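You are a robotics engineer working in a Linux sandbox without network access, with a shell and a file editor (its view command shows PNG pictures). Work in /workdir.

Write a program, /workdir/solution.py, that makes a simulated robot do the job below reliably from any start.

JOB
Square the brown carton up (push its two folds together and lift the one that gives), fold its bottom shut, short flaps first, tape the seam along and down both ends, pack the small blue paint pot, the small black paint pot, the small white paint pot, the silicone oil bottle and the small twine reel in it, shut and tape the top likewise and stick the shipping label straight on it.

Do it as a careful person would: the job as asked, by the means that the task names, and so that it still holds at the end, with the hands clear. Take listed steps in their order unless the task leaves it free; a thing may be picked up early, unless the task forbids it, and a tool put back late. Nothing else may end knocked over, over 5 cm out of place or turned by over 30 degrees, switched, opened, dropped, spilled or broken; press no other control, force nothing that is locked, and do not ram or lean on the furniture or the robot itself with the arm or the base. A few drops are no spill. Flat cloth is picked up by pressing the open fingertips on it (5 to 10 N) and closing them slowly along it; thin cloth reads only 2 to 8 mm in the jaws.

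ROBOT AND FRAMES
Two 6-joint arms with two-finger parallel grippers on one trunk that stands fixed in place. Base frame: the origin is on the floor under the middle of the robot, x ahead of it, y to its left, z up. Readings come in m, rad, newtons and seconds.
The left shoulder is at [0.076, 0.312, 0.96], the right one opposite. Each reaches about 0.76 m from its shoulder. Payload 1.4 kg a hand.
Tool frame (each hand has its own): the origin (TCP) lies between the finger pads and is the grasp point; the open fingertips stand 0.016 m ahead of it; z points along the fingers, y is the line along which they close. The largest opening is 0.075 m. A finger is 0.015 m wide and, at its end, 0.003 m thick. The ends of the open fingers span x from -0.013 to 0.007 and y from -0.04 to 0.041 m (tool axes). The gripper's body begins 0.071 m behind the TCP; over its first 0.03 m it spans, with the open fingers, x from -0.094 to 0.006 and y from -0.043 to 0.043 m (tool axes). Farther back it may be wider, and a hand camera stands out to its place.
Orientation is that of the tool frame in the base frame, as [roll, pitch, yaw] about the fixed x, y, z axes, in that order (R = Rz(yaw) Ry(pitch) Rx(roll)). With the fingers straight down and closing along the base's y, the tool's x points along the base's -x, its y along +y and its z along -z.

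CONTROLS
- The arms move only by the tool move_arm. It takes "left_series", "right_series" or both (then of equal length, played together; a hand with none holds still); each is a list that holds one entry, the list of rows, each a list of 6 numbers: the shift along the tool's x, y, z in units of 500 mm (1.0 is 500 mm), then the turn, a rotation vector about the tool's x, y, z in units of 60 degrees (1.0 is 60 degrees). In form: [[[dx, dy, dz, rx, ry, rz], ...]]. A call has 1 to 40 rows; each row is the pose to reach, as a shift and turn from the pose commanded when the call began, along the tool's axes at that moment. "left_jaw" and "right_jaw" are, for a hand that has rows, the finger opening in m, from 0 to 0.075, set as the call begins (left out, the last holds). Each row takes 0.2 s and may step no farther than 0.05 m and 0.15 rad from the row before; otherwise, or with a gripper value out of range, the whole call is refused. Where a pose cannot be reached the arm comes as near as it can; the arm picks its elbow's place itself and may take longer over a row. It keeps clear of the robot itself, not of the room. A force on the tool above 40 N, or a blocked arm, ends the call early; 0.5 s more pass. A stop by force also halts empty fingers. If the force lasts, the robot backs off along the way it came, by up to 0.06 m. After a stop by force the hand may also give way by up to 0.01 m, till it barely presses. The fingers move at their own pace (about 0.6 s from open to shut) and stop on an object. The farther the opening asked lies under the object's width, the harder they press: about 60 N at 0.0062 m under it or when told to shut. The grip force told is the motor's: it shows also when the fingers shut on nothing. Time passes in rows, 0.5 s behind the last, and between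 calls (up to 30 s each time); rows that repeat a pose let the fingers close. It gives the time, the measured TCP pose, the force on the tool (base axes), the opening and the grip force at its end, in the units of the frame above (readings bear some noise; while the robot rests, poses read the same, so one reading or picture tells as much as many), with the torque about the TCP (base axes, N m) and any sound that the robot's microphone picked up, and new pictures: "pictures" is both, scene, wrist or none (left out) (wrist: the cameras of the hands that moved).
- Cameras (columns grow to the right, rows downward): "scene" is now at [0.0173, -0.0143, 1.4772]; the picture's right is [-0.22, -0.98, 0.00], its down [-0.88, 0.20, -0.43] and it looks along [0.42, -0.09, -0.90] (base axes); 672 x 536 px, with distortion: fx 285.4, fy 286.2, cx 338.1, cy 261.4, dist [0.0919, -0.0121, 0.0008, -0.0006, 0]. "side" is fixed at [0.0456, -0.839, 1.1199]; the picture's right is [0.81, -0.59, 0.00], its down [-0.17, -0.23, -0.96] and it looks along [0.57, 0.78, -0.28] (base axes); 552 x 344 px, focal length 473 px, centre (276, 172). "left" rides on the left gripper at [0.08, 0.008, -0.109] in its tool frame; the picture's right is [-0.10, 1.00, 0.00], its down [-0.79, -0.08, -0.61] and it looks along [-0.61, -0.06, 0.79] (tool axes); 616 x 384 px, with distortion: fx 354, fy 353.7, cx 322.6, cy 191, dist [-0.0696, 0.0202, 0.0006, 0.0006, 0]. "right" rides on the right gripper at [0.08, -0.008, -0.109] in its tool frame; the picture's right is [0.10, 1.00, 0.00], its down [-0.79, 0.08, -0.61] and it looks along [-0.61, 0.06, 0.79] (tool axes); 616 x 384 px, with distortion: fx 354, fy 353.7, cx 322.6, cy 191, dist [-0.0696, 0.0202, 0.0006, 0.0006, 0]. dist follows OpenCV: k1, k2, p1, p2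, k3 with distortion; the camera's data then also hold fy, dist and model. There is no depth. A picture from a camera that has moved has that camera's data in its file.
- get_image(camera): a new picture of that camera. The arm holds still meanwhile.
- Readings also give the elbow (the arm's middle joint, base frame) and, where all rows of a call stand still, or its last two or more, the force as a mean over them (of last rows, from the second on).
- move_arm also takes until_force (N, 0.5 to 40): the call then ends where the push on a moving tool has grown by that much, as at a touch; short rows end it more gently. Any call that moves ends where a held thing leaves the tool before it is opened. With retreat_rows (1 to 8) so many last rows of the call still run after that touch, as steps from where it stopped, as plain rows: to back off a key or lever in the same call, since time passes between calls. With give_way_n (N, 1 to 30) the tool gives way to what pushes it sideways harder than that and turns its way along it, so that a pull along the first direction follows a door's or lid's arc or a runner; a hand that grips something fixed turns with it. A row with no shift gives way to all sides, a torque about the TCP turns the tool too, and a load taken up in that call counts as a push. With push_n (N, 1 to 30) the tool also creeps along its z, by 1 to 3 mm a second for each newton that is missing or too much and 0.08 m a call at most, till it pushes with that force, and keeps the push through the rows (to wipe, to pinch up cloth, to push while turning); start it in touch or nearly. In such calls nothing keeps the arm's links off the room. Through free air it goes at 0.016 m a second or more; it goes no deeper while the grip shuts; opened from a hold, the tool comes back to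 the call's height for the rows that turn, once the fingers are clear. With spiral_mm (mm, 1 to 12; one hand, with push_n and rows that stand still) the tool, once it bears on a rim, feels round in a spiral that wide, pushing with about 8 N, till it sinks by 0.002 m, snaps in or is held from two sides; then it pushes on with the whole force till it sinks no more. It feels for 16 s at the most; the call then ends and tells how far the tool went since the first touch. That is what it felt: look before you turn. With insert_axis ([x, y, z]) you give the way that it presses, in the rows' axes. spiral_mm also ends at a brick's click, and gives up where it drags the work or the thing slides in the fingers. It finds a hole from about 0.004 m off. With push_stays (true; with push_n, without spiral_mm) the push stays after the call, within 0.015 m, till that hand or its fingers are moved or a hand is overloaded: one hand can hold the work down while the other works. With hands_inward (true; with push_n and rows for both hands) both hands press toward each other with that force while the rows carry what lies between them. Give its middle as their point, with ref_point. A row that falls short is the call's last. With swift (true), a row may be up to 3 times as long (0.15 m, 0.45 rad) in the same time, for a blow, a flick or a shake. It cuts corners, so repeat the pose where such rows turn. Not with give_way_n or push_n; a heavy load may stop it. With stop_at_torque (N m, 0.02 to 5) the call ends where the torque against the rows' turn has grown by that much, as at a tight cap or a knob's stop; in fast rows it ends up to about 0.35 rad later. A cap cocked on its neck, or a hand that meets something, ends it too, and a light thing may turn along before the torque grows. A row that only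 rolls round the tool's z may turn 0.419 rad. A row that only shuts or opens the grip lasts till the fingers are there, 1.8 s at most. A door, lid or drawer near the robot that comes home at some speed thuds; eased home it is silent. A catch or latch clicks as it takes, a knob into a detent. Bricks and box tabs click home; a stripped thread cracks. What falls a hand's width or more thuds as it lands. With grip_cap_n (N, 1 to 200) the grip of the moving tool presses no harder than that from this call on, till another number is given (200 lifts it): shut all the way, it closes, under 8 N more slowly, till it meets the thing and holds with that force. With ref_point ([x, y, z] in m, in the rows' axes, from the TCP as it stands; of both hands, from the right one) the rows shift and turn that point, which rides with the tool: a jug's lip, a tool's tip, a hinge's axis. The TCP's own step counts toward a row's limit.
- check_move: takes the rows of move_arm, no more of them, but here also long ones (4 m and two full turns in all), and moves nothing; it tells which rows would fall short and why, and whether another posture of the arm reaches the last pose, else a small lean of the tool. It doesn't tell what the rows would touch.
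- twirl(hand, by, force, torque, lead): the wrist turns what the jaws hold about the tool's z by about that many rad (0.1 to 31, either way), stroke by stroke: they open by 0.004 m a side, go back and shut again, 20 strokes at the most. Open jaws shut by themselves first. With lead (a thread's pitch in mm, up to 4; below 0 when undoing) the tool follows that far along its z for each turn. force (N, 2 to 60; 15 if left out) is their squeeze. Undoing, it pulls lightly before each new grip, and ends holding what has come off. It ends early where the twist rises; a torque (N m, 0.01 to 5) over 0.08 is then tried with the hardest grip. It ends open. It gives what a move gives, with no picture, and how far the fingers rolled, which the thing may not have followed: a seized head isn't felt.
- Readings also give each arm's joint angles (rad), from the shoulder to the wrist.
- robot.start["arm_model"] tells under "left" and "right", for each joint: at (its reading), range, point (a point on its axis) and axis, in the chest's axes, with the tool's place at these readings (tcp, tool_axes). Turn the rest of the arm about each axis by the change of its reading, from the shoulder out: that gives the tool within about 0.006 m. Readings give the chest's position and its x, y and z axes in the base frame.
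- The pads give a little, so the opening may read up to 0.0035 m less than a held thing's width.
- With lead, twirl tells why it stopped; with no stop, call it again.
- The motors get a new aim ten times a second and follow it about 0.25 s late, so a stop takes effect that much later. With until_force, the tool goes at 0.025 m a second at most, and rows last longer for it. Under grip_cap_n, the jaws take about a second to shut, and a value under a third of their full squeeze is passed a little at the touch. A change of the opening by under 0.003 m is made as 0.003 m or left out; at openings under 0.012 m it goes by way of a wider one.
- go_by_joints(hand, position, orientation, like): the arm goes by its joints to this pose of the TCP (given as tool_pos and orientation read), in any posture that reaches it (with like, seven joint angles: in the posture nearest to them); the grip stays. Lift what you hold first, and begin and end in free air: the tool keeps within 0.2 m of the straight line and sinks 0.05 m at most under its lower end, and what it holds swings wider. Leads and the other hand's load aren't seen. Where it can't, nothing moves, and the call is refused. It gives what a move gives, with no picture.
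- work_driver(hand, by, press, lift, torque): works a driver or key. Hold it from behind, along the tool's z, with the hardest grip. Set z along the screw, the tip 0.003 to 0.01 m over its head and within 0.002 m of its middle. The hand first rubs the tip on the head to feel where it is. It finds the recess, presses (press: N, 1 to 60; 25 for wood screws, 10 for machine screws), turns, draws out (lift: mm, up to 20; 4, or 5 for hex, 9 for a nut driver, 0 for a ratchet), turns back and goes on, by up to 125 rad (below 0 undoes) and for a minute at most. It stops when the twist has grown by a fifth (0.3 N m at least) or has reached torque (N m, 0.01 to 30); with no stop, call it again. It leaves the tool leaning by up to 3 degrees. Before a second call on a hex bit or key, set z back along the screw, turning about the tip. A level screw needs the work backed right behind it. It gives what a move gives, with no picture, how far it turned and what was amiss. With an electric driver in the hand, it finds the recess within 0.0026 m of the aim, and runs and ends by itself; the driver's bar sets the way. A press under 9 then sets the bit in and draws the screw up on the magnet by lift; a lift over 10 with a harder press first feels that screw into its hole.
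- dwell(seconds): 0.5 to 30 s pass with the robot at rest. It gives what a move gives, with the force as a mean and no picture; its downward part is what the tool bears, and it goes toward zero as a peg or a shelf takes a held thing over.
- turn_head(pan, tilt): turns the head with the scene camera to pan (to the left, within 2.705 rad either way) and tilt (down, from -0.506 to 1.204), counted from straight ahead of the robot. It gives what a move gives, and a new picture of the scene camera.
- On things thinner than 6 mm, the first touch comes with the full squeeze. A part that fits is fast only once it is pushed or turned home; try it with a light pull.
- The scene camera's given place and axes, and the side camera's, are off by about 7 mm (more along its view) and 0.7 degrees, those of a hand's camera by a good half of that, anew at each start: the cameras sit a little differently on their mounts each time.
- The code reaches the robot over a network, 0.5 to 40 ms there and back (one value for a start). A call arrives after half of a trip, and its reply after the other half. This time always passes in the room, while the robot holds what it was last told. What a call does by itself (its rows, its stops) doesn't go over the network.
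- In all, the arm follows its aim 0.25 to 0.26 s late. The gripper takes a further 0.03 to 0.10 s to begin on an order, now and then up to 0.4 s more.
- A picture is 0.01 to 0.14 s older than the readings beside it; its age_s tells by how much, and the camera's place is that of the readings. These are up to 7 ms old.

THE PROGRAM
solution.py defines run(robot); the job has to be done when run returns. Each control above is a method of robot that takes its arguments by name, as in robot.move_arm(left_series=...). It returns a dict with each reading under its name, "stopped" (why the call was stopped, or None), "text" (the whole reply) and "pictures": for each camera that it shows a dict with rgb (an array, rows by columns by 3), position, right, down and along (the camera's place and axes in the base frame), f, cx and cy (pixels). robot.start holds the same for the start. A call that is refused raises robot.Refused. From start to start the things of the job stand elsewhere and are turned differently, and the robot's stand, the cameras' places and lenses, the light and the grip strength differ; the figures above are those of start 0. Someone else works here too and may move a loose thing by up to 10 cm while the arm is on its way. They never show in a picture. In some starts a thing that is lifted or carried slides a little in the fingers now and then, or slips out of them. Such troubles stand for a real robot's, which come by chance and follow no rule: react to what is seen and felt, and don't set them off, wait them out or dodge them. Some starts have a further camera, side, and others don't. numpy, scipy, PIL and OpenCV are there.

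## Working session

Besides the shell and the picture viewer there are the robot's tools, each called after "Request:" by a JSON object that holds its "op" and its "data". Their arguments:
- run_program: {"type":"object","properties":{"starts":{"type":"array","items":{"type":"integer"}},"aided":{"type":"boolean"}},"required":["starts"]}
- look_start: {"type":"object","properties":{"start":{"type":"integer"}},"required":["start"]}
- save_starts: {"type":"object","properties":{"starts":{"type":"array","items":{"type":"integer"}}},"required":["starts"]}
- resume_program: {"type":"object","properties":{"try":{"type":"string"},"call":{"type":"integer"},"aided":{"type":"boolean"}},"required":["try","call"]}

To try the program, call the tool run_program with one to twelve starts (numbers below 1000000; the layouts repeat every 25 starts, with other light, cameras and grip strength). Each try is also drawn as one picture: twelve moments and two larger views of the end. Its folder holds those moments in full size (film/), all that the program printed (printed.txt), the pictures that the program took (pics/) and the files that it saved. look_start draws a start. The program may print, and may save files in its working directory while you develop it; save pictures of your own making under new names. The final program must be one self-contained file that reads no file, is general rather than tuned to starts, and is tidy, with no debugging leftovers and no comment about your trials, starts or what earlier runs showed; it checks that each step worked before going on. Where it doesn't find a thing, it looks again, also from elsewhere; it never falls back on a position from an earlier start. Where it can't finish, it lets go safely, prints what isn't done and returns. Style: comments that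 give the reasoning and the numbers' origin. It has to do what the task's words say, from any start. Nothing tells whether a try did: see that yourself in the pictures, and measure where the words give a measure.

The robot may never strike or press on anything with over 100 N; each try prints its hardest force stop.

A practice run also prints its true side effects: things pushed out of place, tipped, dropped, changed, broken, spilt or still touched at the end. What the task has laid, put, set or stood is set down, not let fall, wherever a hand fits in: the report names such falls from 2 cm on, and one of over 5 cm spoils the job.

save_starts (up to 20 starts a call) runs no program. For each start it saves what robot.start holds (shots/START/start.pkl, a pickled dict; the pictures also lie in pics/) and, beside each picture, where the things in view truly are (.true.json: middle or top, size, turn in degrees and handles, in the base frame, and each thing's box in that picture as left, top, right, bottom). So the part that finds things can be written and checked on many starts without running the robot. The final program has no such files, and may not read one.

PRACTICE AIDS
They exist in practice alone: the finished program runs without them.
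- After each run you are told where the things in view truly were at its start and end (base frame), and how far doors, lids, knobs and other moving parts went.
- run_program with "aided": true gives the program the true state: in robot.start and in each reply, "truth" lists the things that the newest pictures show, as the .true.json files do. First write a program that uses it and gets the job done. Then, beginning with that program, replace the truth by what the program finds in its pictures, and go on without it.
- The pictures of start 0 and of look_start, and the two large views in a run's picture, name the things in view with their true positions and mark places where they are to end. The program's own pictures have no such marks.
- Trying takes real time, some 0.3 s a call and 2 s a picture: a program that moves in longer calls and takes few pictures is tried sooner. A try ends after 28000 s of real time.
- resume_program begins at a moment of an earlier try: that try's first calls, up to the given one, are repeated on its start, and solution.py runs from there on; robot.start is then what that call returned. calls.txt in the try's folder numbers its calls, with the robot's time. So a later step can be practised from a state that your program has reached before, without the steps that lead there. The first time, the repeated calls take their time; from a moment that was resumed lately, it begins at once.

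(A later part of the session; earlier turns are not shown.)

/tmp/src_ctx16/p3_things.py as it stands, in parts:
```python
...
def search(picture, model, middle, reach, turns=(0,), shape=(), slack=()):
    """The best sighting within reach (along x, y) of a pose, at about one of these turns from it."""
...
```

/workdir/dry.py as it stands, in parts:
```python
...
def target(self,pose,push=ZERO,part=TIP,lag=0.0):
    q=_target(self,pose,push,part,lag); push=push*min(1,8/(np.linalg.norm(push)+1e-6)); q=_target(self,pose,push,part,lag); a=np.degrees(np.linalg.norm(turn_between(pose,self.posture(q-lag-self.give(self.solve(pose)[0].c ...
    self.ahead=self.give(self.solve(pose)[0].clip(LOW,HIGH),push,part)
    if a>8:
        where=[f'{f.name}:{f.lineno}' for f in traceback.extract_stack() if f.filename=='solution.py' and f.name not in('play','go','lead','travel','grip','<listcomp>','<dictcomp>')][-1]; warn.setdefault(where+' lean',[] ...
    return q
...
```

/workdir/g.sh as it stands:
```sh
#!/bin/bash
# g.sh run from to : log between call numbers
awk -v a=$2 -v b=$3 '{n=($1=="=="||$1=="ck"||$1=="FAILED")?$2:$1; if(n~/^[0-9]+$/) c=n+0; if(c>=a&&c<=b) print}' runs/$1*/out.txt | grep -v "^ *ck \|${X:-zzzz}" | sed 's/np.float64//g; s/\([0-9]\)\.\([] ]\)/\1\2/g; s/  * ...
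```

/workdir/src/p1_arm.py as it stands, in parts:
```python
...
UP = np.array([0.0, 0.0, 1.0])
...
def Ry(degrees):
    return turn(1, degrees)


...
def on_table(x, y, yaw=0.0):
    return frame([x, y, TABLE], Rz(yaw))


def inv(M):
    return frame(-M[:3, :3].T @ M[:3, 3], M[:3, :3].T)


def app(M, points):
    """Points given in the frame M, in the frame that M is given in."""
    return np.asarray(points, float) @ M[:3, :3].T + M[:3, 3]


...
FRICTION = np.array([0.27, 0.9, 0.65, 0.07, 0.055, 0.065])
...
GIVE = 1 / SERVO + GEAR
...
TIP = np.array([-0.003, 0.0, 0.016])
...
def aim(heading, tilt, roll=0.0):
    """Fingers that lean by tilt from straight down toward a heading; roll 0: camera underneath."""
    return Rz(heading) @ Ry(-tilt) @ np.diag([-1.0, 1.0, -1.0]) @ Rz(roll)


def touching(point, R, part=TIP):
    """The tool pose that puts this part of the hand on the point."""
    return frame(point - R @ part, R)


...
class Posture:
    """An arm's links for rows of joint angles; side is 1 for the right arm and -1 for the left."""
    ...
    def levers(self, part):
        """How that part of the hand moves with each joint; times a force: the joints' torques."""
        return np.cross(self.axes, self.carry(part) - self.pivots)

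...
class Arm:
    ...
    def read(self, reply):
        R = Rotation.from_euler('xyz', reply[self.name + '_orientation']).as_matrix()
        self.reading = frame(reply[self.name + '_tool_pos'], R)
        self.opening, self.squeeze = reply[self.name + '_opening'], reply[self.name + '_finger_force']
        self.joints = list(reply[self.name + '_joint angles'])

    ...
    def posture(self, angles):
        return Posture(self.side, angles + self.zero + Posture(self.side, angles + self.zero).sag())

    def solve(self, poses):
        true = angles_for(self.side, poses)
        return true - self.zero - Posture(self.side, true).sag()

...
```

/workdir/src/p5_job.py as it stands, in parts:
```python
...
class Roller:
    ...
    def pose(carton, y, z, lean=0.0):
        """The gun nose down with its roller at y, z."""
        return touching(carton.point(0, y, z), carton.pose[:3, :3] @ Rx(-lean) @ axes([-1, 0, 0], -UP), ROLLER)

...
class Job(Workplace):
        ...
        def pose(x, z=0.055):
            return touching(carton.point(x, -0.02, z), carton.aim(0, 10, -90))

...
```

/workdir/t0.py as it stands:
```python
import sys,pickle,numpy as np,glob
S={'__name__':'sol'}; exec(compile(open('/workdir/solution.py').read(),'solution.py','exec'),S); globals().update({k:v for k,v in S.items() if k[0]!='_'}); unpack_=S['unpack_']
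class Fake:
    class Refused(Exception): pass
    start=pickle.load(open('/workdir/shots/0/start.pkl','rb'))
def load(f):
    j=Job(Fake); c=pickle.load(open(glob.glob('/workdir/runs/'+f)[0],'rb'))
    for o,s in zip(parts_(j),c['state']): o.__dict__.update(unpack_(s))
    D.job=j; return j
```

```bash
cd /workdir; W=200 ./g.sh 118 300 500 | cut -c1-250; W=200 ./g.sh 119 500 700
```

```text
== 303 t516 (0s) tape the first half of the bottom seam
 304 C [0.481 -0.235] -3 [88 43 95 44 95] 0.77 0.91 0.8 e 
 bar lean (20, 55) [0.345 0.153]
 305 C [0.481 -0.235] -3 [88 42 95 44 95] 0.78 0.92 0.8 e 
 307 C [0.481 -0.235] -3 [88 42 95 44 95] 0.86 0.85 0.8 e [-10 -7] bb=41 fb=37 lb=95 rb=93 ft=1 lw=88
 315 bar r [48 -53 192] o0 F[2 -0 9] bb=76 fb=75 lb=95 rb=93 c[0.393 -0.221 0.867] t89
 317 SURE carton [0.476 -0.234] -4 [88 78 95 88 95] 0.60 0.62 1.0 e [5 -7] bb=76 fb=75 lb=95 rb=93 lw=88
 317 C [0.462 -0.233] -4 [88 78 95 88 95] 0.76 0.66 1.5 e [-9 -6] bb=76 fb=75 lb=95 rb=93 lw=88
 319 SURE carton [0.461 -0.233] -4 [88 78 95 88 95] 0.73 0.64 1.9 e [-10 -6] bb=76 fb=75 lb=95 rb=93 lw=88
 319 SURE carton [0.461 -0.233] -4 [89 78 95 88 95] 0.75 0.64 1.6 e [-10 -6] bb=76 fb=75 lb=95 rb=93 lw=88
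 321 C [0.461 -0.233] -3 [88 78 95 88 95] 0.80 0.71 1.0 e [-10 -6] bb=76 fb=75 lb=95 rb=93
 331 held 40 l [3 69 186] o44 F[2 0 12] r [66 -55 188] o0 F[2 0 8] bb=90 fb=90 lb=95 rb=93 lw=88 c[0.395 -0.222 0.868] t90
 334 C [0.465 -0.234] -2 [89 90 90 90 90] 0.82 0.79 1.4 e [-10 -7] bb=90 fb=90 lb=95 rb=93 ft=10 lw=88
 335 see tape gun [0.321 -0.757] 12 0.99 0.85 1.2 e 
 337 see tape gun [0.31 -0.76] 12 0.88 0.81 0.4 e [-24 -10 0] -1 
 gun 344 grip [28 5 1] [122 22 1] droop 0.2 o 21.8 N 52.3 t 577
 gun 346 lifted [30 4 2] [122 23 1] droop 0.1 o 21.8 N 52.0 t 580
 gun 348 there [3 -8 -7] [96 10 -11] droop 2.2 o 21.8 N 51.6 t 586
 droop [0 4 0] arm [-5 5 2]
 352 held [-1 0 -0] [-0.1 -0.5 0.2] 0.66 roller moved [11 -1 -1] ('e', array([-11., -9., 1]), array([-9., -11., 1]))
(1 -1 -121 -54) 357 push l [2 70 187] o44 F[1 1 9] r [28 -160 305] o22 F[2 -3 -4] bb=90 fb=90 lb=95 rb=93 lw=88 c[0.396 -0.222 0.868] t90
(1 -1 -122 -56) 359 push l [3 71 187] o44 F[1 2 10] r [27 -155 305] o22 F[2 -7 -2] bb=90 fb=90 lb=95 rb=93 lw=88 c[0.397 -0.222 0.868] t90
(1 -1 -122 -56) 361 push l [3 71 187] o44 F[1 1 10] r [27 -155 304] o22 F[-1 -6 -5] bb=90 fb=90 lb=95 rb=93 lw=88 c[0.397 -0.222 0.868] t90
(1 0 -122 -47) (1 4 -121 -32r) (1 4 -121 -22r) (1 3 -121 -17) (1 3 -120 -13) (1 2 -120 -8r) (0 6 -118 0) (0 3 -118 11) (0 3 -114 26) (0 3 -100 27) (0 1 -92 27) (-1 2 -92 22r) (-1 6 -93 25) 375 corner 
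(-1 0 -87 25) (-1 -2 -79 25) (-1 -2 -62 25) (-1 -3 -44 25) (-1 0 -37 25) (-1 1 -26 25) (-1 1 -13 24) (-1 2 -1 24) (-1 2 12 24) heard 387 snap
(-1 2 28 24) (-1 1 40 24) 389 laid r [26 57 386] o22 F[-0 -2 6] bb=90 fb=90 lb=95 rb=93 lw=88 c[0.403 -0.222 0.869] t90
 heard 4 1
 gun 391 cut [-0 -9 -5] [93 8 -2] droop -1.5 o 21.8 N 52.5 t 634
 399 C [0.476 -0.235] -3 [89 90 90 89 90] 0.96 0.94 0.5 e 
 end 169 [-0.024 -0.107 0.12] [0.024 -0.107 0.172] [0 -0.107 0.148]
 covered 0.22
 covered 0.14
Could not tape the first half of the bottom seam: the tape does not cover the seam.
FAILED 403 ['tape_half:2047', 'check_tape:2062']
 406 C [0.476 -0.235] -3 [89 90 90 89 90] 0.97 0.94 0.5 e 
 flaps [90 90 90 90] bb=90 fb=90 lb=95 rb=93 ft=3
 411 C [0.476 -0.235] -2 [89 90 90 89 89] 0.96 0.94 0.5 e 
 413 C [0.476 -0.235] -3 [89 90 90 89 89] 0.97 0.87 0.7 e [-9 -7] bb=90 fb=90 lb=95 rb=93 lw=88
 420 held 42 l [-0 70 187] o44 F[3 2 12] bb=90 fb=90 lb=95 rb=93 ft=2 lw=88 c[0.406 -0.222 0.869] t90
 421 C [0.476 -0.235] -3 [89 90 90 90 90] 0.98 0.82 0.7 e [-9 -7] bb=90 fb=90 lb=95 rb=93 ft=2 lw=88
 422 see tape gun [0.324 -0.748] 10 0.99 0.84 1.2 e 
 424 see tape gun [0.314 -0.752] 10 0.89 0.81 0.4 e [-24 -10 0] 0 
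 gun 431 grip [26 7 0] [119 25 -1] droop 0.6 o 21.8 N 51.8 t 694
 gun 433 lifted [26 5 1] [118 24 0] droop 0.2 o 21.8 N 52.0 t 697
 gun 435 there [-1 -9 -8] [92 9 -12] droop 2.5 o 21.8 N 51.4 t 703
 droop [0 0 0] arm [2 3 -0]
 439 held [1 0 2] [-0 2.3 0.3] 0.74 roller moved [5 -1 1] ('e', array([-12., -9., -1]), array([-13., -11., 0]))
(1 -3 -122 -57) 444 push l [-1 70 187] o44 F[1 1 10] r [22 -160 302] o22 F[2 -3 -4] bb=90 fb=90 lb=95 rb=93 lw=88 c[0.406 -0.222 0.869] t90
(1 -1 -124 -57) 446 push l [-1 70 187] o44 F[1 2 9] r [22 -155 303] o22 F[1 -7 -4] bb=90 fb=90 lb=95 rb=93 lw=88 c[0.406 -0.222 0.869] t90
(1 -2 -124 -58) 448 push l [-1 70 187] o44 F[1 2 11] r [22 -155 303] o22 F[2 -6 -4] bb=90 fb=90 lb=95 rb=93 lw=88 c[0.406 -0.222 0.869] t90
(1 5 -124 -41r) (1 7 -124 -33) (1 4 -124 -21) (1 3 -124 -18) (1 3 -123 -14r) (1 1 -123 -7) (0 2 -119 -3) (0 6 -123 15) (0 0 -118 23) (0 0 -101 23) (-1 2 -101 19r) (-1 6 -102 21) 461 corner l [-2 70 18
(-1 -1 -92 21) (-1 0 -78 22r) (-1 -1 -63 22r) (-1 -2 -44 22r) (-1 0 -39 21) (-1 2 -28 21r) (-1 3 -12 21r) (-1 3 1 21) (-1 3 14 21r) (-1 3 26 21r) (-1 2 37 21) 475 laid r [21 58 383] o22 F[-1 -0 6] bb=
 heard 476 snap
 heard 10 1
 gun 477 cut [-2 -8 -7] [92 8 -6] droop -0.3 o 21.8 N 52.0 t 750
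 485 C [0.477 -0.234] -2 [89 90 90 90 90] 0.99 0.90 0.5 e 
 end 181 [-0.076 -0.107 0] [0.08 -0.107 0.172] [0 -0.107 0.144]
 covered 0.97
== 489 t776 (247s) turn the carton round for the rest of the bottom seam
== 545 t900 (0s) turn the carton over
 546 C [0.451 -0.231] -3 [88 90 90 87 90] 0.96 0.82 0.5 e 
 flip (np.int64(-55), 20, -60) (np.int64(60), 20, 30) [0.303 0.014] [0.122 0.022]
 547 C [0.451 -0.231] -3 [88 90 90 86 90] 0.97 0.82 0.5 e 
 550 C [0.45 -0.231] -3 [88 90 90 86 90] 0.96 0.78 0.5 e [-6 1] bb=90 lb=96 rb=97 lw=88
 555 flip l [-30 113 108] o0 F[-0 8 -1] r [-31 -113 108] o0 F[0 -8 -0] bb=90 lb=96 rb=97 lw=88 c[0.536 -0.245 0.869] t90
 557 flip l [-28 113 113] o0 F[1 7 -1] r [-30 -113 118] o0 F[0 -8 -2] bb=90 lb=96 rb=97 lw=88 c[0.537 -0.245 0.871] t87
 559 flip l [-31 114 140] o0 F[1 8 -2] r [-30 -112 148] o0 F[-0 -10 -1] bb=90 lb=96 rb=97 lw=88 c[0.532 -0.24 0.86] t67
 561 flip l [-27 114 163] o0 F[0 8 -1] r [-28 -113 170] o0 F[-3 -7 -0] bb=90 lb=96 rb=97 lw=88 c[0.529 -0.243 0.847] t56
 563 flip l [-44 88 204] o0 F[-2 2 0] r [-33 -88 178] o0 F[-0 1 0] bb=90 fb=90 lb=96 rb=97 lw=88 c[0.449 -0.209 0.869] t90
 565 flip l [-27 83 189] o0 F[-2 2 4] r [-30 -90 160] o0 F[-0 -0 -0] bb=90 fb=90 lb=96 rb=97 lw=88 c[0.459 -0.213 0.869] t87
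 567 flip l [6 80 189] o0 F[-2 2 3] r [-2 -90 147] o0 F[-3 0 1] bb=90 fb=90 lb=96 rb=97 lw=88 c[0.482 -0.215 0.865] t77
 569 flip l [34 80 184] o0 F[-2 2 4] r [30 -91 134] o0 F[-2 1 0] bb=90 fb=90 lb=96 rb=97 lw=88 c[0.501 -0.217 0.859] t68
 571 flip l [50 79 179] o0 F[-1 3 5] r [46 -92 112] o0 F[-3 0 1] bb=90 fb=90 lb=96 rb=97 lw=88 c[0.514 -0.218 0.852] t66
 575 SURE carton [0.428 -0.193] 22 [94 90 90 90 90] 0.65 0.82 0.7 e 
 576 SURE carton [0.428 -0.193] 22 [94 90 90 90 90] 0.65 0.82 0.7 e 
 578 UNSURE carton [0.429 -0.186] 13 [91 90 90 90 90] 0.51 0.79 1.2 e 
 580 SURE carton [0.427 -0.192] 22 [94 90 90 90 90] 0.65 0.83 0.7 e 
 end 193 [-0.048 -0.107 0.048] [0.096 -0.107 0.156] [0.068 -0.107 0.072]
 tilt 54 [0.128 0.034]
 585 C [0.467 -0.178] 24 [91] 0.96 0.88 0.7 e [-4 3] 1 
 587 C [0.467 -0.178] 23 [91] 0.95 0.77 0.7 e [-4 3] 0 bb=90 rb=97 bt=1 ft=1 lw=88
 594 tip 18 r [60 39 212] o2 F[-3 -3 3] bb=90 rb=97 bt=-5 ft=1 lw=88 c[0.463 -0.185 0.762] t24
 596 tip 24 r [-62 -3 214] o2 F[-0 1 1] fb=90 rb=97 bt=-10 ft=1 lw=88 c[0.342 -0.245 0.762] t24
 598 tip 36 r [-15 -2 226] o2 F[-1 -0 -0] fb=90 rb=97 bt=-7 ft=1 lw=88 c[0.349 -0.244 0.772] t36
 601 up r [159 -2 141] o20 F[-3 0 0] fb=90 rb=97 bt=-1 ft=1 lw=88 c[0.37 -0.238 0.792] t88
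 604 out r [159 -3 191] o60 F[-1 1 -1] fb=90 rb=97 bt=-7 ft=1 lw=88 c[0.371 -0.238 0.792] t90
 606 C [0.444 -0.227] 4 [92 2 1 -6 -1] 0.96 0.92 0.6 e 
 607 C [0.446 -0.227] 5 [91 89 90 90 90] 0.75 0.88 0.7 e 
 end 168 [-0.02 -0.107 0] [0.024 -0.107 0.052] [0.002 -0.107 0.026]
== 610 t992 (72s) pack the blue paint pot
```

```bash
cd /workdir && cat > rl.py <<'EOF'
import sys,re,glob
for f in [g for p in sys.argv[1:] for g in sorted(glob.glob(f'runs/{p}*/out.txt'))]:
    L=open(f).read().split('\n')
    for i,l in enumerate(L):
        if ' held [' in l:
            s=' '.join(L[i:i+22]); s=s.split('covered')[0]+'covered'+(s.split('covered')[1][:5] if 'covered' in s else '')
            st=re.findall(r'\((-?\d) (-?\d+) (-?\d+) (-?\d+)(r*)\)',s); top=[x for x in st if x[0]=='-1']; wall=[x for x in st if x[0]=='1']
            F=re.search(r'laid.*?F(\[.*?\])',s)
            print(f[5:16],l.split()[0],re.sub(r'\s+',' ',L[i-1])[:36].replace('.',''),re.sub(r'\s+',' ',re.search(r'\] (\[.*?\] [\d.]+)',l)[1]),'wall',wall[0][2] if wall else '','top',' '.join(x[3]+x[4] for x in top),'y0',top[0][2] if top else '',F and re.sub(r'[ .]+',' ',F[1]),s[-12:] if 'covered' in s else '')
EOF
python rl.py 115 116 117 118 | cut -c1-200
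```

```text
115_start32 822  droop [0 4 0] [npfloat64(011), [-0.1 -0.2 0.1] 0.78 wall -126 top 15r 18 18 19r 19 19r 20r 20 21r 21r 21 21r 21r y0 -104 [-1 -1 5 ] covered 1.0 
115_start32 915  droop [0 0 0] [npfloat64(012), [0. 3.6 0.1] 0.72 wall -126 top 16r 19 19 19r 20 20r 20 21r 21r 21 21r 22r 22r y0 -101 [-0 -2 6 ] covered 1.0 
116_start30 891  droop [0 0 0] [npfloat64(014), [0.1 2.2 0.1] 0.58 wall -123 top 16r 18 18 18r 17r 18r 18r 18 18r 18r 18r 18 18r y0 -100 [-0 -1 4 ] covered 1.0 
116_start30 996  droop [0 0 0] [npfloat64(013), [ 0.1 0.4 -0.1] 0.73 wall -120 top 15r 17 17 17r 17r 17r 17 17r 17r 17r 17 17r 17r y0 -92 [-1 -2 2 ] covered 1.0 
117_start26 325  droop [0 4 0] [npfloat64(011), [-0.1 -1.1 -0. ] 0.72 wall -124 top 16r 18 19 19r 19r 20r 20 20r 20r 20r 20 20r 20r y0 -104 [-2 -2 6 ] covered 1.0 
117_start26 416  droop [0 4 0] [npfloat64(011), [-0.1 -1.2 -0. ] 0.69 wall -123 top 16r 18 18 19r 19r 19r 19r 20 20r 20r 20 20r 20r y0 -103 [-1 -2 5 ] covered 1.0 
117_start26 860  droop [0 0 0] [npfloat64(011), [-0.1 1.9 0. ] 0.68 wall -124 top 15 16 17 16 16 17 17 17 17 17 17 17 18 18 y0 -100 [-1 -4 3 ] covered 0.1 
117_start26 971  droop [0 4 0] [npfloat64(011), [-0.1 -1.6 0. ] 0.71 wall -124 top 16r 18 18r 18 17r 17r 17r 18 18r 18r 18r 18 19r y0 -97 [-1 -1 2 ] covered 1.0 
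117_start26 1076  droop [0 0 0] [npfloat64(012), [-0. 2. 0.1] 0.74 wall -125 top 16r 17 18 18r 18r 18r 18 18r 18r 19r 19 19r 19r y0 -98 [-2 -2 3 ] covered 1.0 
117_start28 409  droop [0 0 0] [npfloat64(015), [ 0.1 1.3 -0.3] 0.6 wall -120 top 10 12r 12 12r 12 12r 13 13r 13r 13 13r 13r 13r y0 -94 [ 0 -1 3 ] covered 1.0 
117_start28 501  droop [0 4 0] [npfloat64(013), [ 0.1 1.3 -0.5] 0.71 wall -119 top 10 11 11r 11 12r 12r 12r 13 13r 13r 13 13r 13r y0 -93 [-1 -2 2 ] covered 1.0 
117_start28 966  droop [0 0 0] [npfloat64(013), [ 0.1 2.4 -0.4] 0.6 wall -120 top 10 13r 13 14r 14r 14r 15r 15 15r 14r 14 14r 14r y0 -97 [-1 -2 5 ] covered 0.96
117_start28 1060  droop [0 4 0] [npfloat64(013), [ 0.1 -1.3 -0.4] 0.63 wall -120 top 11r 13 13 14r 14r 14r 14 14r 14r 14 14r 14r 14r y0 -97 [-0 -2 3 ] covered 1.0 
117_start35 306  droop [0 4 0] [npfloat64(013), [ 0. -0.6 0.1] 0.3 wall  top  y0  None 0 e  covered
117_start35 381  droop [0 4 0] [npfloat64(014), [-0.1 -1. 0.1] 0.4 wall -122 top 8 9 9r 9 9r 10r 10 10r 10r 11 11r 11 11 y0 -95 [-1 -1 2 ] covered 0.96
117_start35 478  droop [0 4 0] [npfloat64(013), [0.1 0.2 0.1] 0.29 wall  top  y0  None . 9.]covered
117_start35 520  droop [0 4 0] [npfloat64(013), [ 0. -0.6 0. ] 0.33 wall  top  y0  None  10.]covered
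117_start35 562  droop [0 4 0] [npfloat64(013), [ 0. -0.3 0. ] 0.34 wall  top  y0  None E UP covered
117_start42 352  droop [0 0 0] [npfloat64(012), [-0.1 1.4 0.1] 0.6 wall -125 top 17 19 18 19 19 19 19 19 19 19 19 19 19 y0 -100 [-1 -2 5 ] 2 e  covered
117_start42 438  droop [0 4 0] [npfloat64(01),  [-0. -1.9 0.1] 0.68 wall -123 top -1 0 1 1 2 2 3 3 3 3 3 3 y0 -81 [-1 -1 4 ] .11)]covered
117_start42 516  droop [0 4 0] [npfloat64(01),  [-0. -1.6 0.2] 0.73 wall -125 top 5 6 7 8 8 8 9 9 9 8 9 8 y0 -85 [-0 -2 5 ] 0.]))covered
117_start42 593  droop [0 4 0] [npfloat64(01),  [-0. -1.4 0.1] 0.7 wall -124 top -1 0 1 1 2 2 3 3 3 3 3 3 y0 -85 [-1 -2 5 ] E UP covered
117_start45 345  droop [0 4 0] [npfloat64(011), [0. 0.1 0.1] 0.67 wall -129 top 4 -19 y0 -117 None lw=88covered
117_start45 437  droop [0 0 0] [npfloat64(012), [0.1 1.1 0.1] 0.5 wall -122 top 8r 10 11 11r 12r 12r 13r 13r 14 14r 14r 14r y0 -93 [-0 -2 6 ] covered 1.0 
117_start45 528  droop [0 8 0] [npfloat64(01),  [-0. -1.3 0.1] 0.64 wall -123 top 10 13 13r 13 14r 14r 15r 16 16r 16r 16r 16 16r y0 -103 [ 1 -2 5 ] covered 1.0 
118_start42 352  droop [0 4 0] arm [-5 5 2] [-0.1 -0.5 0.2] 0.66 wall -121 top 22r 25 25 25 25 25 25 25 24 24 24 24 24 y0 -92 [-0 -2 6 ] covered 0.22
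118_start42 439  droop [0 0 0] arm [ 2 3 -0] [-0. 2.3 0.3] 0.74 wall -122 top 19r 21 21 22r 22r 22r 21 21r 21r 21 21r 21r 21 y0 -101 [-1 -0 6 ] covered 0.97
```

```bash
cd /workdir && ls runs/118_start42/pics | sed -n '1,200p' | grep -v json | tr '\n' ' ' | cut -c1-900; ls runs/118_start42/o0[34]* | tr '\n' ' ' | sed 's/runs.118_start42.//g'; W=400 ./g.sh 117_start26 858 905 | cut -c1-420
```

```text
345_scene.png 346_scene.png 347_scene.png 349_scene.png 357_side.png 359_scene.png 361_scene.png 363_scene.png 373_side.png 376_scene.png 377_scene.png 379_right.png 386_scene.png 388_scene.png 390_scene.png 393_scene.png 394_right.png 399_side.png 401_side.png 403_side.png 417_side.png 432_side.png 434_scene.png 442_scene.png 444_right.png 446_scene.png 449_scene.png 450_scene.png 452_right.png 454_scene.png 456_scene.png 463_side.png 464_scene.png 465_scene.png 467_right.png 474_scene.png 476_scene.png 478_scene.png 481_scene.png 482_right.png 487_side.png 489_side.png 491_side.png 504_side.png 519_side.png 521_scene.png 529_scene.png 531_right.png 533_scene.png 
o0304_001.jpg o0305_002.jpg o0307_003.jpg o0317_004.jpg o0317_005.jpg o0319_006.jpg o0319_007.jpg o0321_008.jpg o0334_009.jpg o0335_010.jpg o0337_011.jpg o0352_012.jpg o0352_013.jpg o0399_014.jpg o0402_015.jpg o0406_016.jpg o0410_017.jpg o0410_018.jpg o0411_019.jpg o0413_020.jpg o0421_021.jpg o0422_022.jpg o0424_023.jpg o0439_024.jpg o0439_025.jpg o0485_026.jpg o0488_027.jpg  860 held [-1 -1 1] [-0.1 1.9 0] 0.68 roller moved [5 -1 -1] ('e', array([-7., -7., -2]), array([-8., -8., -1]))
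(1 -2 -124 -45) (1 -1 -123 -45r) (1 -1 -123 -45) (1 -3 -123 -38) (1 -1 -123 -26r) (1 0 -122 -21) (1 2 -122 -15r) (1 2 -122 -11) (0 3 -119 -7) (0 1 -121 11) (0 1 -119 24) (0 0 -101 26) (0 0 -101 25) (0 1 -101 27) (0 1 -102 27) (0 2 -103 27) (-1 -4 -100 15) (-1 -2 -101 16) 881 corner l [-8 101 112] o44 F[1 -1 8] r [20 -131 303] o22 F[-2 -4 5]
(-1 -1 -101 17) (-1 0 -102 16) (-1 1 -103 16) (-1 2 -77 17) (-1 1 -53 17) (-1 3 -41 17) (-1 2 -23 17) (-1 1 -17 17) (-1 0 0 17) (-1 0 12 17) (-1 -1 9 18) (-1 1 33 18) 895 laid r [22 50 306] o22 F[-1 -4 3]
 heard 896 snap
 heard 3 1
 904 UNSURE carton [0.429 -0.273] -8 [93 90 89 90 90] 0.18 0.21 5.8 e 
 904 C [0.435 -0.129] 2 [93 90 87 89 90] 0.95 0.88 0.6 e 
 end 301 [-0.02 -0.107 0] [0.028 -0.107 0.096] [0.004 -0.107 0.048]
 covered 0.1
 covered 0.02
Could not tape the first half of the top seam: the tape does not cover the seam.
```

```bash
cd /workdir && python - <<'EOF'
import cv2,numpy as np
a=cv2.imread('runs/118_start42/pics/444_right.png'); b=cv2.imread('runs/118_start42/pics/432_side.png'); c=cv2.imread('runs/118_start42/pics/417_side.png')
def z(i,x,y,w,h,s): return cv2.resize(i[y:y+h,x:x+w],None,fx=s,fy=s,interpolation=cv2.INTER_CUBIC)
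A=z(a,150,0,320,240,1.6); B=z(b,180,60,256,192,2); C=z(c,180,60,256,192,2)
cv2.imwrite('v/m.png',np.hstack([A,C,B]))
EOF
```

```text
(no output)
```

View /workdir/v/m.png

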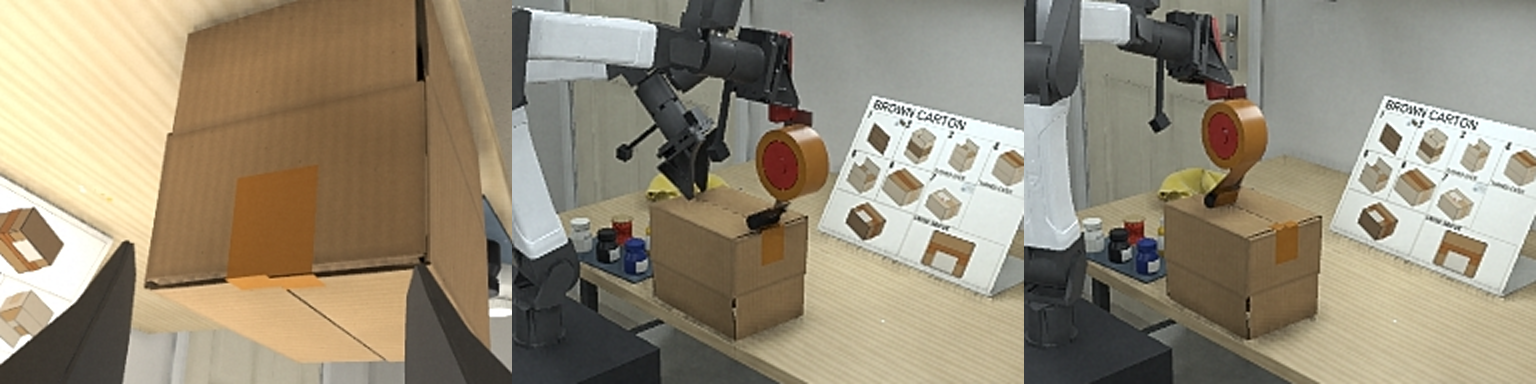

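```bash
cd /workdir && cat > rl2.py <<'EOF'
import sys,re,glob
for f in [g for p in sys.argv[1:] for g in sorted(glob.glob(f'runs/{p}*/out.txt'))]:
    L=open(f).read().split('\n')
    for i,l in enumerate(L):
        if ' held [' in l:
            s=' '.join(L[i:i+22]); c=s.split('covered')[1][:5] if 'covered' in s else ''; s=s.split('covered')[0]
            st=re.findall(r'\((-?\d) (-?\d+) (-?\d+) (-?\d+)(r*)\)',s); k=[n for n,x in enumerate(st) if x[0]=='-1']; z=[n for n,x in enumerate(st) if x[0]=='0']
            if k and c: print(f[5:16],l.split()[0],' '.join(('|' if n in(z[0],k[0],k[0]+2) else '')+','.join(x[1:4])+x[4] for n,x in enumerate(st) if z[0]-1<=n<k[0]+6),c)
EOF
python rl2.py 10 11 | cut -c1-230; python - <<'EOF'
import cv2,numpy as np
a=cv2.imread('/workdir/runs/118_start42/pics/444_right.png'); b=cv2.imread('/workdir/runs/118_start42/pics/531_right.png')
def z(i,x,y,w,h,s): return cv2.resize(i[y:y+h,x:x+w],None,fx=s,fy=s,interpolation=cv2.INTER_CUBIC)
cv2.imwrite('/workdir/v/m.png',np.hstack([z(a,270,140,110,70,5),z(b,270,140,110,70,5)]))
EOF
```

```text
100_start30 414 1,-122,-11r |4,-119,-7 5,-122,17 -3,-117,23 0,-108,27 1,-101,29 |-3,-99,15r -1,-100,17 |0,-100,17 0,-74,17r 0,-60,17 -1,-44,17r  0.96
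105_start26 298 1,-124,-7 |6,-121,-1 4,-122,13 0,-121,23 0,-100,27 |1,-103,16r 6,-104,18 |4,-103,18 0,-70,19r 0,-63,19r -1,-47,19r  1.0 
105_start26 388 1,-126,-7 |9,-123,2 1,-124,11 1,-123,26 4,-104,32 |-2,-105,16r 2,-106,18 |3,-104,19 0,-72,19r 1,-66,19 0,-47,19r  1.0 
105_start27 500 2,-121,-12 |2,-118,-9 5,-120,13 0,-115,25 3,-101,33 -1,-92,27 |-10,-88,9r -5,-90,10 |0,-87,10r -1,-75,10 0,-64,10r 1,-48,10r  0.97
105_start27 814 -6,-120,-12r |-5,-118,-9 -2,-121,20 -2,-120,34 0,-101,41 -2,-93,39 |-13,-88,17 -15,-88,12r |-13,-79,11 -11,-65,11 -12,-52,11 -13,-38,11  0.68
105_start30 334 3,-123,-12r |4,-122,-5 3,-123,13 0,-119,25 4,-100,31 |-2,-97,17r 0,-98,19 |1,-91,19 0,-78,20r -2,-64,20r -2,-47,19r  1.0 
105_start30 424 3,-119,-12 |3,-118,-8 3,-117,12 1,-116,23 0,-98,26 0,-92,26 |-4,-91,15r -1,-92,17 |1,-88,17 1,-75,18r 0,-58,18r -1,-40,17r  0.99
105_start32 291 3,-127,-12 |4,-126,-8 8,-128,16 -2,-121,22 -1,-105,25 1,-100,27 |0,-101,16r 3,-101,19 |4,-99,19 5,-83,20r 3,-64,20 1,-49,20r  1.0 
105_start32 407 2,-127,-8 |1,-124,-4 4,-126,16 -2,-124,27 -1,-104,26 |-2,-102,15r 2,-102,18 |3,-97,18 1,-83,18r 0,-67,18r -2,-48,19r  0.95
105_start32 885 2,-126,-7 |0,-123,-6 4,-124,14 1,-124,24 3,-105,28 0,-99,28 |-1,-97,16r 2,-97,18 |1,-92,18r 0,-79,19 -1,-68,19r -1,-54,19r  0.95
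105_start32 977 2,-127,-6 |0,-125,-6 3,-126,13 1,-124,23 2,-105,28 |-3,-104,15r 2,-104,17 |3,-103,18 0,-74,18r 0,-68,18r 0,-53,18  1.0 
115_start32 822 -2,-128,-9 |-2,-126,-7 9,-127,18 -2,-124,21 1,-105,26 |0,-104,15r 3,-103,18 |5,-103,18 1,-73,19r 1,-67,19 3,-49,19r  1.0 
115_start32 915 3,-128,-12r |1,-127,-10 4,-126,12 0,-125,23 2,-107,27 0,-99,26 |3,-101,16r 7,-101,19 |3,-95,19 1,-85,19r 0,-67,20 1,-49,20r  1.0 
116_start30 891 3,-124,-9 |3,-122,-6 -4,-122,8 3,-124,26 2,-100,27 |-1,-100,16r 2,-101,18 |1,-94,18 0,-80,18r -1,-65,17r -1,-47,18r  1.0 
116_start30 996 1,-123,-11 |0,-120,-8 3,-121,12 0,-120,24 3,-102,28 0,-93,27 |-4,-92,15r 0,-93,17 |1,-91,17 2,-79,17r 0,-62,17r 1,-45,17r  1.0 
117_start26 325 4,-127,-11 |6,-127,-6 5,-125,12 1,-123,20 4,-105,27 |-1,-104,16r 3,-104,18 |4,-100,19 3,-78,19r 1,-65,19r 1,-49,20r  1.0 
117_start26 416 3,-126,-7 |6,-125,0 5,-126,18 -3,-121,22 0,-104,26 |0,-103,16r 3,-104,18 |2,-98,18 2,-79,19r 2,-65,19r 1,-50,19r  1.0 
117_start26 860 2,-122,-11 |3,-119,-7 1,-121,11 1,-119,24 0,-101,26 0,-101,25 1,-101,27 1,-102,27 2,-103,27 |-4,-100,15 -2,-101,16 |-1,-101,17 0,-102,16 1,-103,16 2,-77,17  0.1 
117_start26 971 1,-125,-11 |3,-123,-6 3,-124,11 1,-121,25 1,-104,29 0,-96,28 |1,-97,16r 3,-99,18 |-2,-90,18r -3,-77,18 -3,-64,17r -4,-52,17r  1.0 
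117_start26 1076 2,-127,-10 |2,-124,-8 4,-127,14 0,-123,24 1,-109,30 -1,-99,28 |-5,-98,16r -1,-99,17 |2,-97,18 -1,-79,18r -1,-65,18r 0,-51,18r  1.0 
117_start28 409 1,-122,-11 |4,-117,-5 6,-122,16 -3,-117,23 -1,-101,24 0,-93,27 |-8,-94,10 -5,-95,12r |0,-90,12 1,-78,12r 1,-63,12 0,-46,12r  1.0 
117_start28 501 3,-121,-10 |1,-118,-7 5,-120,16 -3,-118,21 0,-100,27 0,-93,29 |-12,-93,10 -7,-93,11 |-1,-89,11r 1,-79,11 1,-59,12r 4,-44,12r  1.0 
117_start28 966 0,-123,-9 |1,-121,-5 5,-122,14 0,-121,21 2,-100,27 |-4,-97,10 0,-97,13r |3,-94,13 4,-82,14r 4,-62,14r 3,-42,14r  0.96
117_start28 1060 3,-123,-11 |1,-121,-10 1,-120,11 3,-120,24 3,-100,27 |-5,-97,11r -2,-98,13 |3,-94,13 4,-81,14r 3,-62,14r 2,-45,14r  1.0 
117_start35 381 2,-124,-10 |2,-122,-7 4,-124,14 1,-121,24 3,-102,32 |-10,-95,8 -7,-96,9 |0,-91,9r 1,-78,9 2,-65,9r 2,-49,10r  0.96
117_start45 437 4,-124,-9 |2,-122,-7 4,-123,14 -1,-119,21 3,-104,27 3,-97,29 |-7,-93,8r -5,-92,10 |2,-88,11 4,-70,11r 4,-55,12r 4,-41,12r  1.0 
117_start45 528 2,-125,-9 |1,-124,-9 4,-126,16 -3,-122,19 0,-104,27 |-5,-103,10 -3,-102,13 |2,-93,13r 5,-81,13 5,-62,14r 5,-48,14r  1.0 
118_start42 352 2,-120,-8r |6,-118,0 3,-118,11 3,-114,26 3,-100,27 1,-92,27 |2,-92,22r 6,-93,25 |0,-87,25 -2,-79,25 -2,-62,25 -3,-44,25  0.22
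118_start42 439 1,-123,-7 |2,-119,-3 6,-123,15 0,-118,23 0,-101,23 |2,-101,19r 6,-102,21 |-1,-92,21 0,-78,22r -1,-63,22r -2,-44,22r  0.97
```

View /workdir/v/m.png

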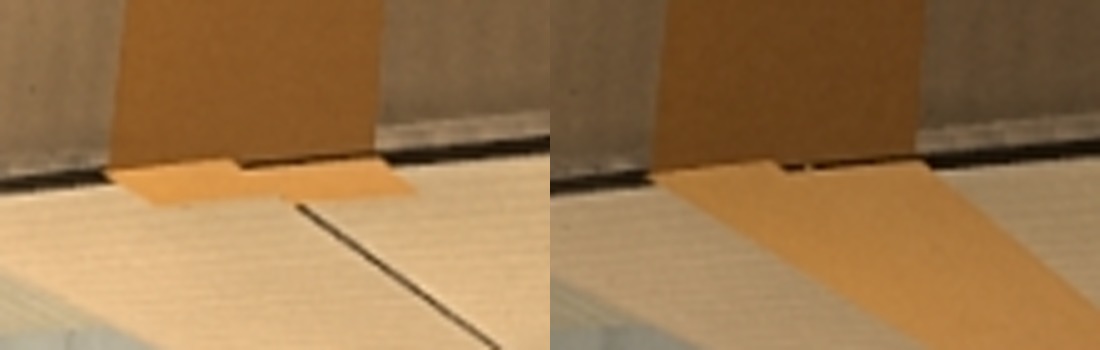

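```bash
cd /workdir && ls runs/119_start28/pics | grep png | tr '\n' ' '; python - <<'EOF'
import cv2,numpy as np,glob
F=[f for f in sorted(glob.glob('/workdir/runs/119_start28/pics/*side.png'))][:8]
I=[cv2.resize(cv2.imread(f)[20:300,130:480],None,fx=1.1,fy=1.1) for f in F]
cv2.imwrite('/workdir/v/m.png',np.vstack([np.hstack(I[:4]),np.hstack(I[4:8])]))
EOF
```

```text
596_scene.png 597_scene.png 598_scene.png 601_scene.png 606_side.png 608_side.png 610_side.png 612_side.png 614_side.png 616_side.png 618_side.png 620_side.png 622_side.png 626_scene.png 627_scene.png 628_scene.png 629_scene.png 630_scene.png 631_scene.png 633_right.png 635_scene.png 636_scene.png 638_scene.png 645_side.png 647_side.png 649_side.png 652_side.png 655_side.png 657_scene.png 658_scene.png 660_right.png 
```

View /workdir/v/m.png

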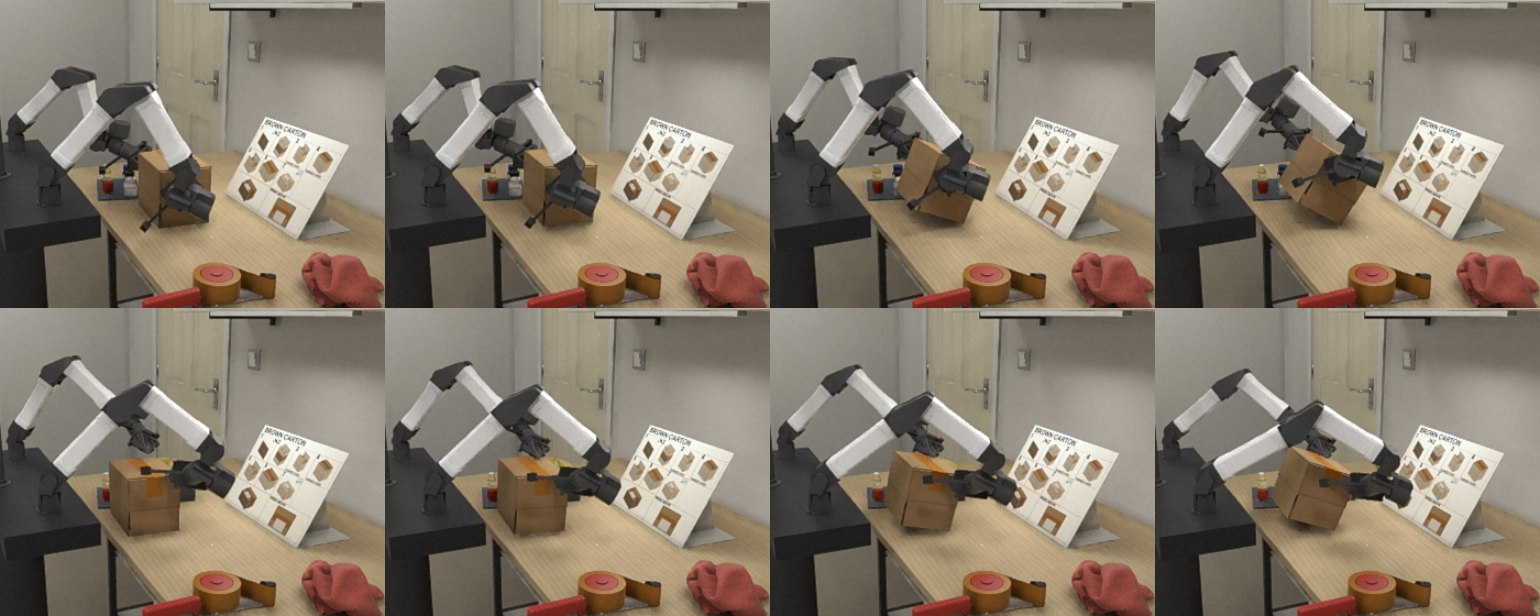

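```bash
cd /workdir && cat > /tmp/f.py <<'EOF'
exec(open('/workdir/t0.py').read())
j=load('117_start28/ck0545.pkl'); c=j.carton; c.pose=on_table(0.45,-0.231,-3)
way=((-0.03, 0.108, 0), (-0.03, 0.125, 0), (-0.03, 0.145, 12), (-0.03, 0.162, 30), (-0.03, 0.165, 50),(-0.03, 0.152, 50), (0.0, 0.144, 50), (0.03, 0.133, 50), (0.045, 0.11, 50))
for arm,lean in ((j.left,(-55,20,-60)),(j.right,(60,20,30)),(j.left,(-65,20,-30)),(j.right,(40,10,0))):
    h,p,r=lean; print(arm.name,lean); last=None
    for x,z,by in way[:6]:
        P=touching(app(c.pose,[x,-arm.side*0.109,z]),c.pose[:3,:3]@Ry(p+by)@aim(h,90,r)); n=arm.side*c.pose[:3,1]
        q=arm.solve(P)[0]; t=arm.target(P,7*n+0.6*UP); L=Posture(arm.side,q).levers(TIP)[0]
        s=np.sign(q-last) if last is not None else 0*q; last=q
        # force lost to friction for a tip held in place
        J=L*np.sqrt(GIVE)[:,None]; f=np.linalg.lstsq(J,-s*FRICTION*np.sqrt(GIVE),rcond=None)[0]
        print(by,q.round(2),(t-q).round(2),((app(inv(c.pose)@arm.posture(t).tools[0],TIP))*1000).round(),'fric',(f@c.pose[:3,:3]).round(1))
EOF
python /tmp/f.py; grep -n "^6[01][0-9]\|^ *61[0-9]" runs/119_start28/calls.txt | cut -c1-200 | head -12
```

```text
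left (-55, 20, -60)
0 [ 0.66  0.83  2.11 -1.19  1.15  1.31] [ 0.04 -0.01 -0.02 -0.04 -0.05  0.01] [-48.  87. 129.] fric [0. 0. 0.]
0 [ 0.66  0.77  2.12 -1.14  1.15  1.31] [ 0.04 -0.01 -0.02 -0.04 -0.05  0.01] [-48.  88. 145.] fric [ 1.3 -2.1 -0.8]
12 [ 0.64  0.66  2.08 -0.86  1.1   1.43] [ 0.04 -0.01 -0.02 -0.05 -0.05  0.01] [-46.  87. 167.] fric [ 0.2 -0.8 -1. ]
30 [ 0.61  0.6   1.94 -0.47  1.    1.59] [ 0.04 -0.01 -0.02 -0.05 -0.04  0.01] [-44.  87. 184.] fric [ 0.4 -1.3 -1.3]
50 [ 0.58  0.64  1.76 -0.11  0.86  1.75] [ 0.04 -0.01 -0.02 -0.06 -0.04  0.01] [-42.  88. 186.] fric [-0.4  0.5  0.6]
50 [ 0.58  0.67  1.77 -0.15  0.86  1.75] [ 0.04 -0.01 -0.02 -0.06 -0.04  0.01] [-41.  87. 173.] fric [-0.1  0.6  1.1]
right (60, 20, 30)
0 [-0.62  0.74  1.86  0.89  0.18 -1.04] [ 0.03  0.    0.01  0.06 -0.03  0.02] [-37. -90. 115.] fric [0. 0. 0.]
0 [-0.62  0.7   1.85  0.94  0.18 -1.04] [ 0.03  0.    0.01  0.06 -0.03  0.02] [-37. -90. 132.] fric [ 0.1  0.8 -1.1]
12 [-0.6   0.65  1.78  1.01  0.28 -0.81] [ 0.03  0.    0.01  0.06 -0.04  0.02] [-36. -89. 155.] fric [ 0.   0.4 -1. ]
30 [-0.57  0.67  1.61  1.2   0.42 -0.58] [ 0.03  0.    0.01  0.06 -0.05  0.02] [-35. -88. 175.] fric [-0.3 -0.7  0.7]
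50 [-0.53  0.79  1.4   1.43  0.56 -0.37] [ 0.03 -0.    0.01  0.06 -0.06  0.02] [-32. -88. 180.] fric [-0.1 -0.7  0.7]
50 [-0.53  0.81  1.42  1.39  0.56 -0.37] [ 0.03  0.    0.01  0.06 -0.06  0.02] [-32. -88. 167.] fric [ 0.1 -1.1  1.4]
left (-65, 20, -30)
0 [ 0.62  0.84  2.05 -1.17  0.94  0.8 ] [ 0.04 -0.01 -0.02 -0.04 -0.03  0.01] [-45.  89. 127.] fric [0. 0. 0.]
0 [ 0.62  0.78  2.06 -1.12  0.94  0.8 ] [ 0.04 -0.01 -0.02 -0.04 -0.03  0.01] [-45.  90. 144.] fric [ 1.  -1.8 -0.7]
12 [ 0.6   0.7   2.   -0.88  0.9   0.93] [ 0.04 -0.01 -0.02 -0.04 -0.03  0.01] [-44.  90. 164.] fric [ 0.2 -0.9 -1.1]
30 [ 0.58  0.66  1.88 -0.56  0.82  1.11] [ 0.04 -0.01 -0.01 -0.05 -0.02  0.01] [-42.  90. 180.] fric [ 0.2 -1.1 -1.3]
50 [ 0.55  0.71  1.72 -0.28  0.71  1.3 ] [ 0.04 -0.01 -0.01 -0.05 -0.02  0.01] [-40.  90. 181.] fric [-0.3  0.1  0.5]
50 [ 0.55  0.73  1.73 -0.32  0.71  1.3 ] [ 0.04 -0.01 -0.01 -0.05 -0.02  0.01] [-40.  90. 168.] fric [0.1 0.2 1. ]
right (40, 10, 0)
0 [-0.6   0.51  2.69 -1.25  0.35 -0.22] [ 0.03  0.    0.02  0.03 -0.12  0.03] [-50. -77. 110.] fric [0. 0. 0.]
0 [-0.6   0.41  2.7  -1.16  0.35 -0.22] [ 0.03  0.    0.01  0.03 -0.12  0.03] [-50. -77. 127.] fric [ 1.6  0.6 -0.8]
12 [-0.57  0.16  2.53 -0.38  0.43 -0.41] [ 0.03  0.    0.01  0.05 -0.12  0.03] [-47. -76. 151.] fric [-0.4  0.1 -0.8]
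30 [-0.52  0.15  2.22  0.31  0.58 -0.5 ] [ 0.03 -0.    0.01  0.06 -0.12  0.03] [-45. -76. 173.] fric [ 0.6  0.7 -1.5]
50 [-0.46  0.31  1.87  0.8   0.73 -0.48] [ 0.03 -0.    0.01  0.07 -0.12  0.03] [-42. -76. 179.] fric [-0.5 -0.6  1. ]
50 [-0.46  0.33  1.9   0.75  0.73 -0.48] [ 0.03 -0.    0.01  0.07 -0.12  0.03] [-42. -76. 166.] fric [-0.6 -0.9  2.3]
600:600 973.5 s move_arm
601:601 973.5 s get_image
602:602 975.0 s move_arm
603:603 976.3 s move_arm
604:604 976.3 s get_image
605:605 981.8 s move_arm
606:606 981.8 s get_image
607:607 981.9 s get_image
608:608 987.5 s move_arm
609:609 987.5 s get_image
610:610 992.2 s move_arm
```

```bash
cd /workdir && sed -n '602,626p' runs/119_start28/calls.txt | tr '\n' ';'; echo; grep -n "flip" runs/119_start28/out.txt | head -3 | cut -c1-60; python - <<'EOF'
import json,glob
for n in (606,608,610,612,614):
    d=json.load(open(f'/workdir/runs/119_start28/pics/{n}_side.json')); print(list(d.keys())); break
EOF
sed -n '597,612p' runs/117_start28/calls.txt | tr '\n' ';'
```

```text
602 975.0 s move_arm;603 976.3 s move_arm;604 976.3 s get_image;605 981.8 s move_arm;606 981.8 s get_image;607 981.9 s get_image;608 987.5 s move_arm;609 987.5 s get_image;610 992.2 s move_arm;
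5:   flip (np.int64(-55), 20, -60) (np.int64(60), 20, 30) [0
8:    555 flip l [-30. 113. 108.] o0 F[-0.  8. -1.] r [ -31.
9:    557 flip l [-28. 113. 113.] o0 F[ 1.  7. -1.] r [ -30.
['position', 'right', 'down', 'along', 'f', 'cx', 'cy', 'age_s']
597 1016.5 s get_image;598 1016.7 s get_image;599 1021.4 s move_arm;600 1021.4 s get_image;601 1026.2 s move_arm;602 1026.3 s get_image;603 1026.8 s get_image;604 1033.7 s move_arm;605 1037.4 s move_arm;606 1037.4 s get_image;607 1038.3 s move_arm;608 1039.3 s move_arm;609 1040.1 s move_arm;610 1041.4 s move_arm;611 1045.7 s move_arm;612 1048.1 s move_arm;
```

```bash
cd /workdir && sed -n '550,573p' runs/119_start28/calls.txt | tr '\n' ';'; python - <<'EOF'
import cv2,numpy as np,glob
F=[f'/workdir/runs/119_start28/pics/{n}_side.png' for n in (610,612,614)]
I=[cv2.resize(cv2.imread(f)[90:250,210:400],None,fx=2.8,fy=2.8,interpolation=cv2.INTER_CUBIC) for f in F]
cv2.imwrite('/workdir/v/m.png',np.hstack(I))
EOF
```

```text
550 912.7 s get_image;551 913.6 s move_arm;552 914.7 s move_arm;553 915.4 s move_arm;554 916.6 s move_arm;555 916.6 s get_image;556 917.5 s move_arm;557 917.5 s get_image;558 918.7 s move_arm;559 918.8 s get_image;560 920.3 s move_arm;561 920.3 s get_image;562 921.8 s move_arm;563 921.8 s get_image;564 923.1 s move_arm;565 923.2 s get_image;566 924.3 s move_arm;567 924.3 s get_image;568 925.4 s move_arm;569 925.4 s get_image;570 926.6 s move_arm;571 926.6 s get_image;572 929.0 s move_arm;573 933.7 s move_arm;
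```

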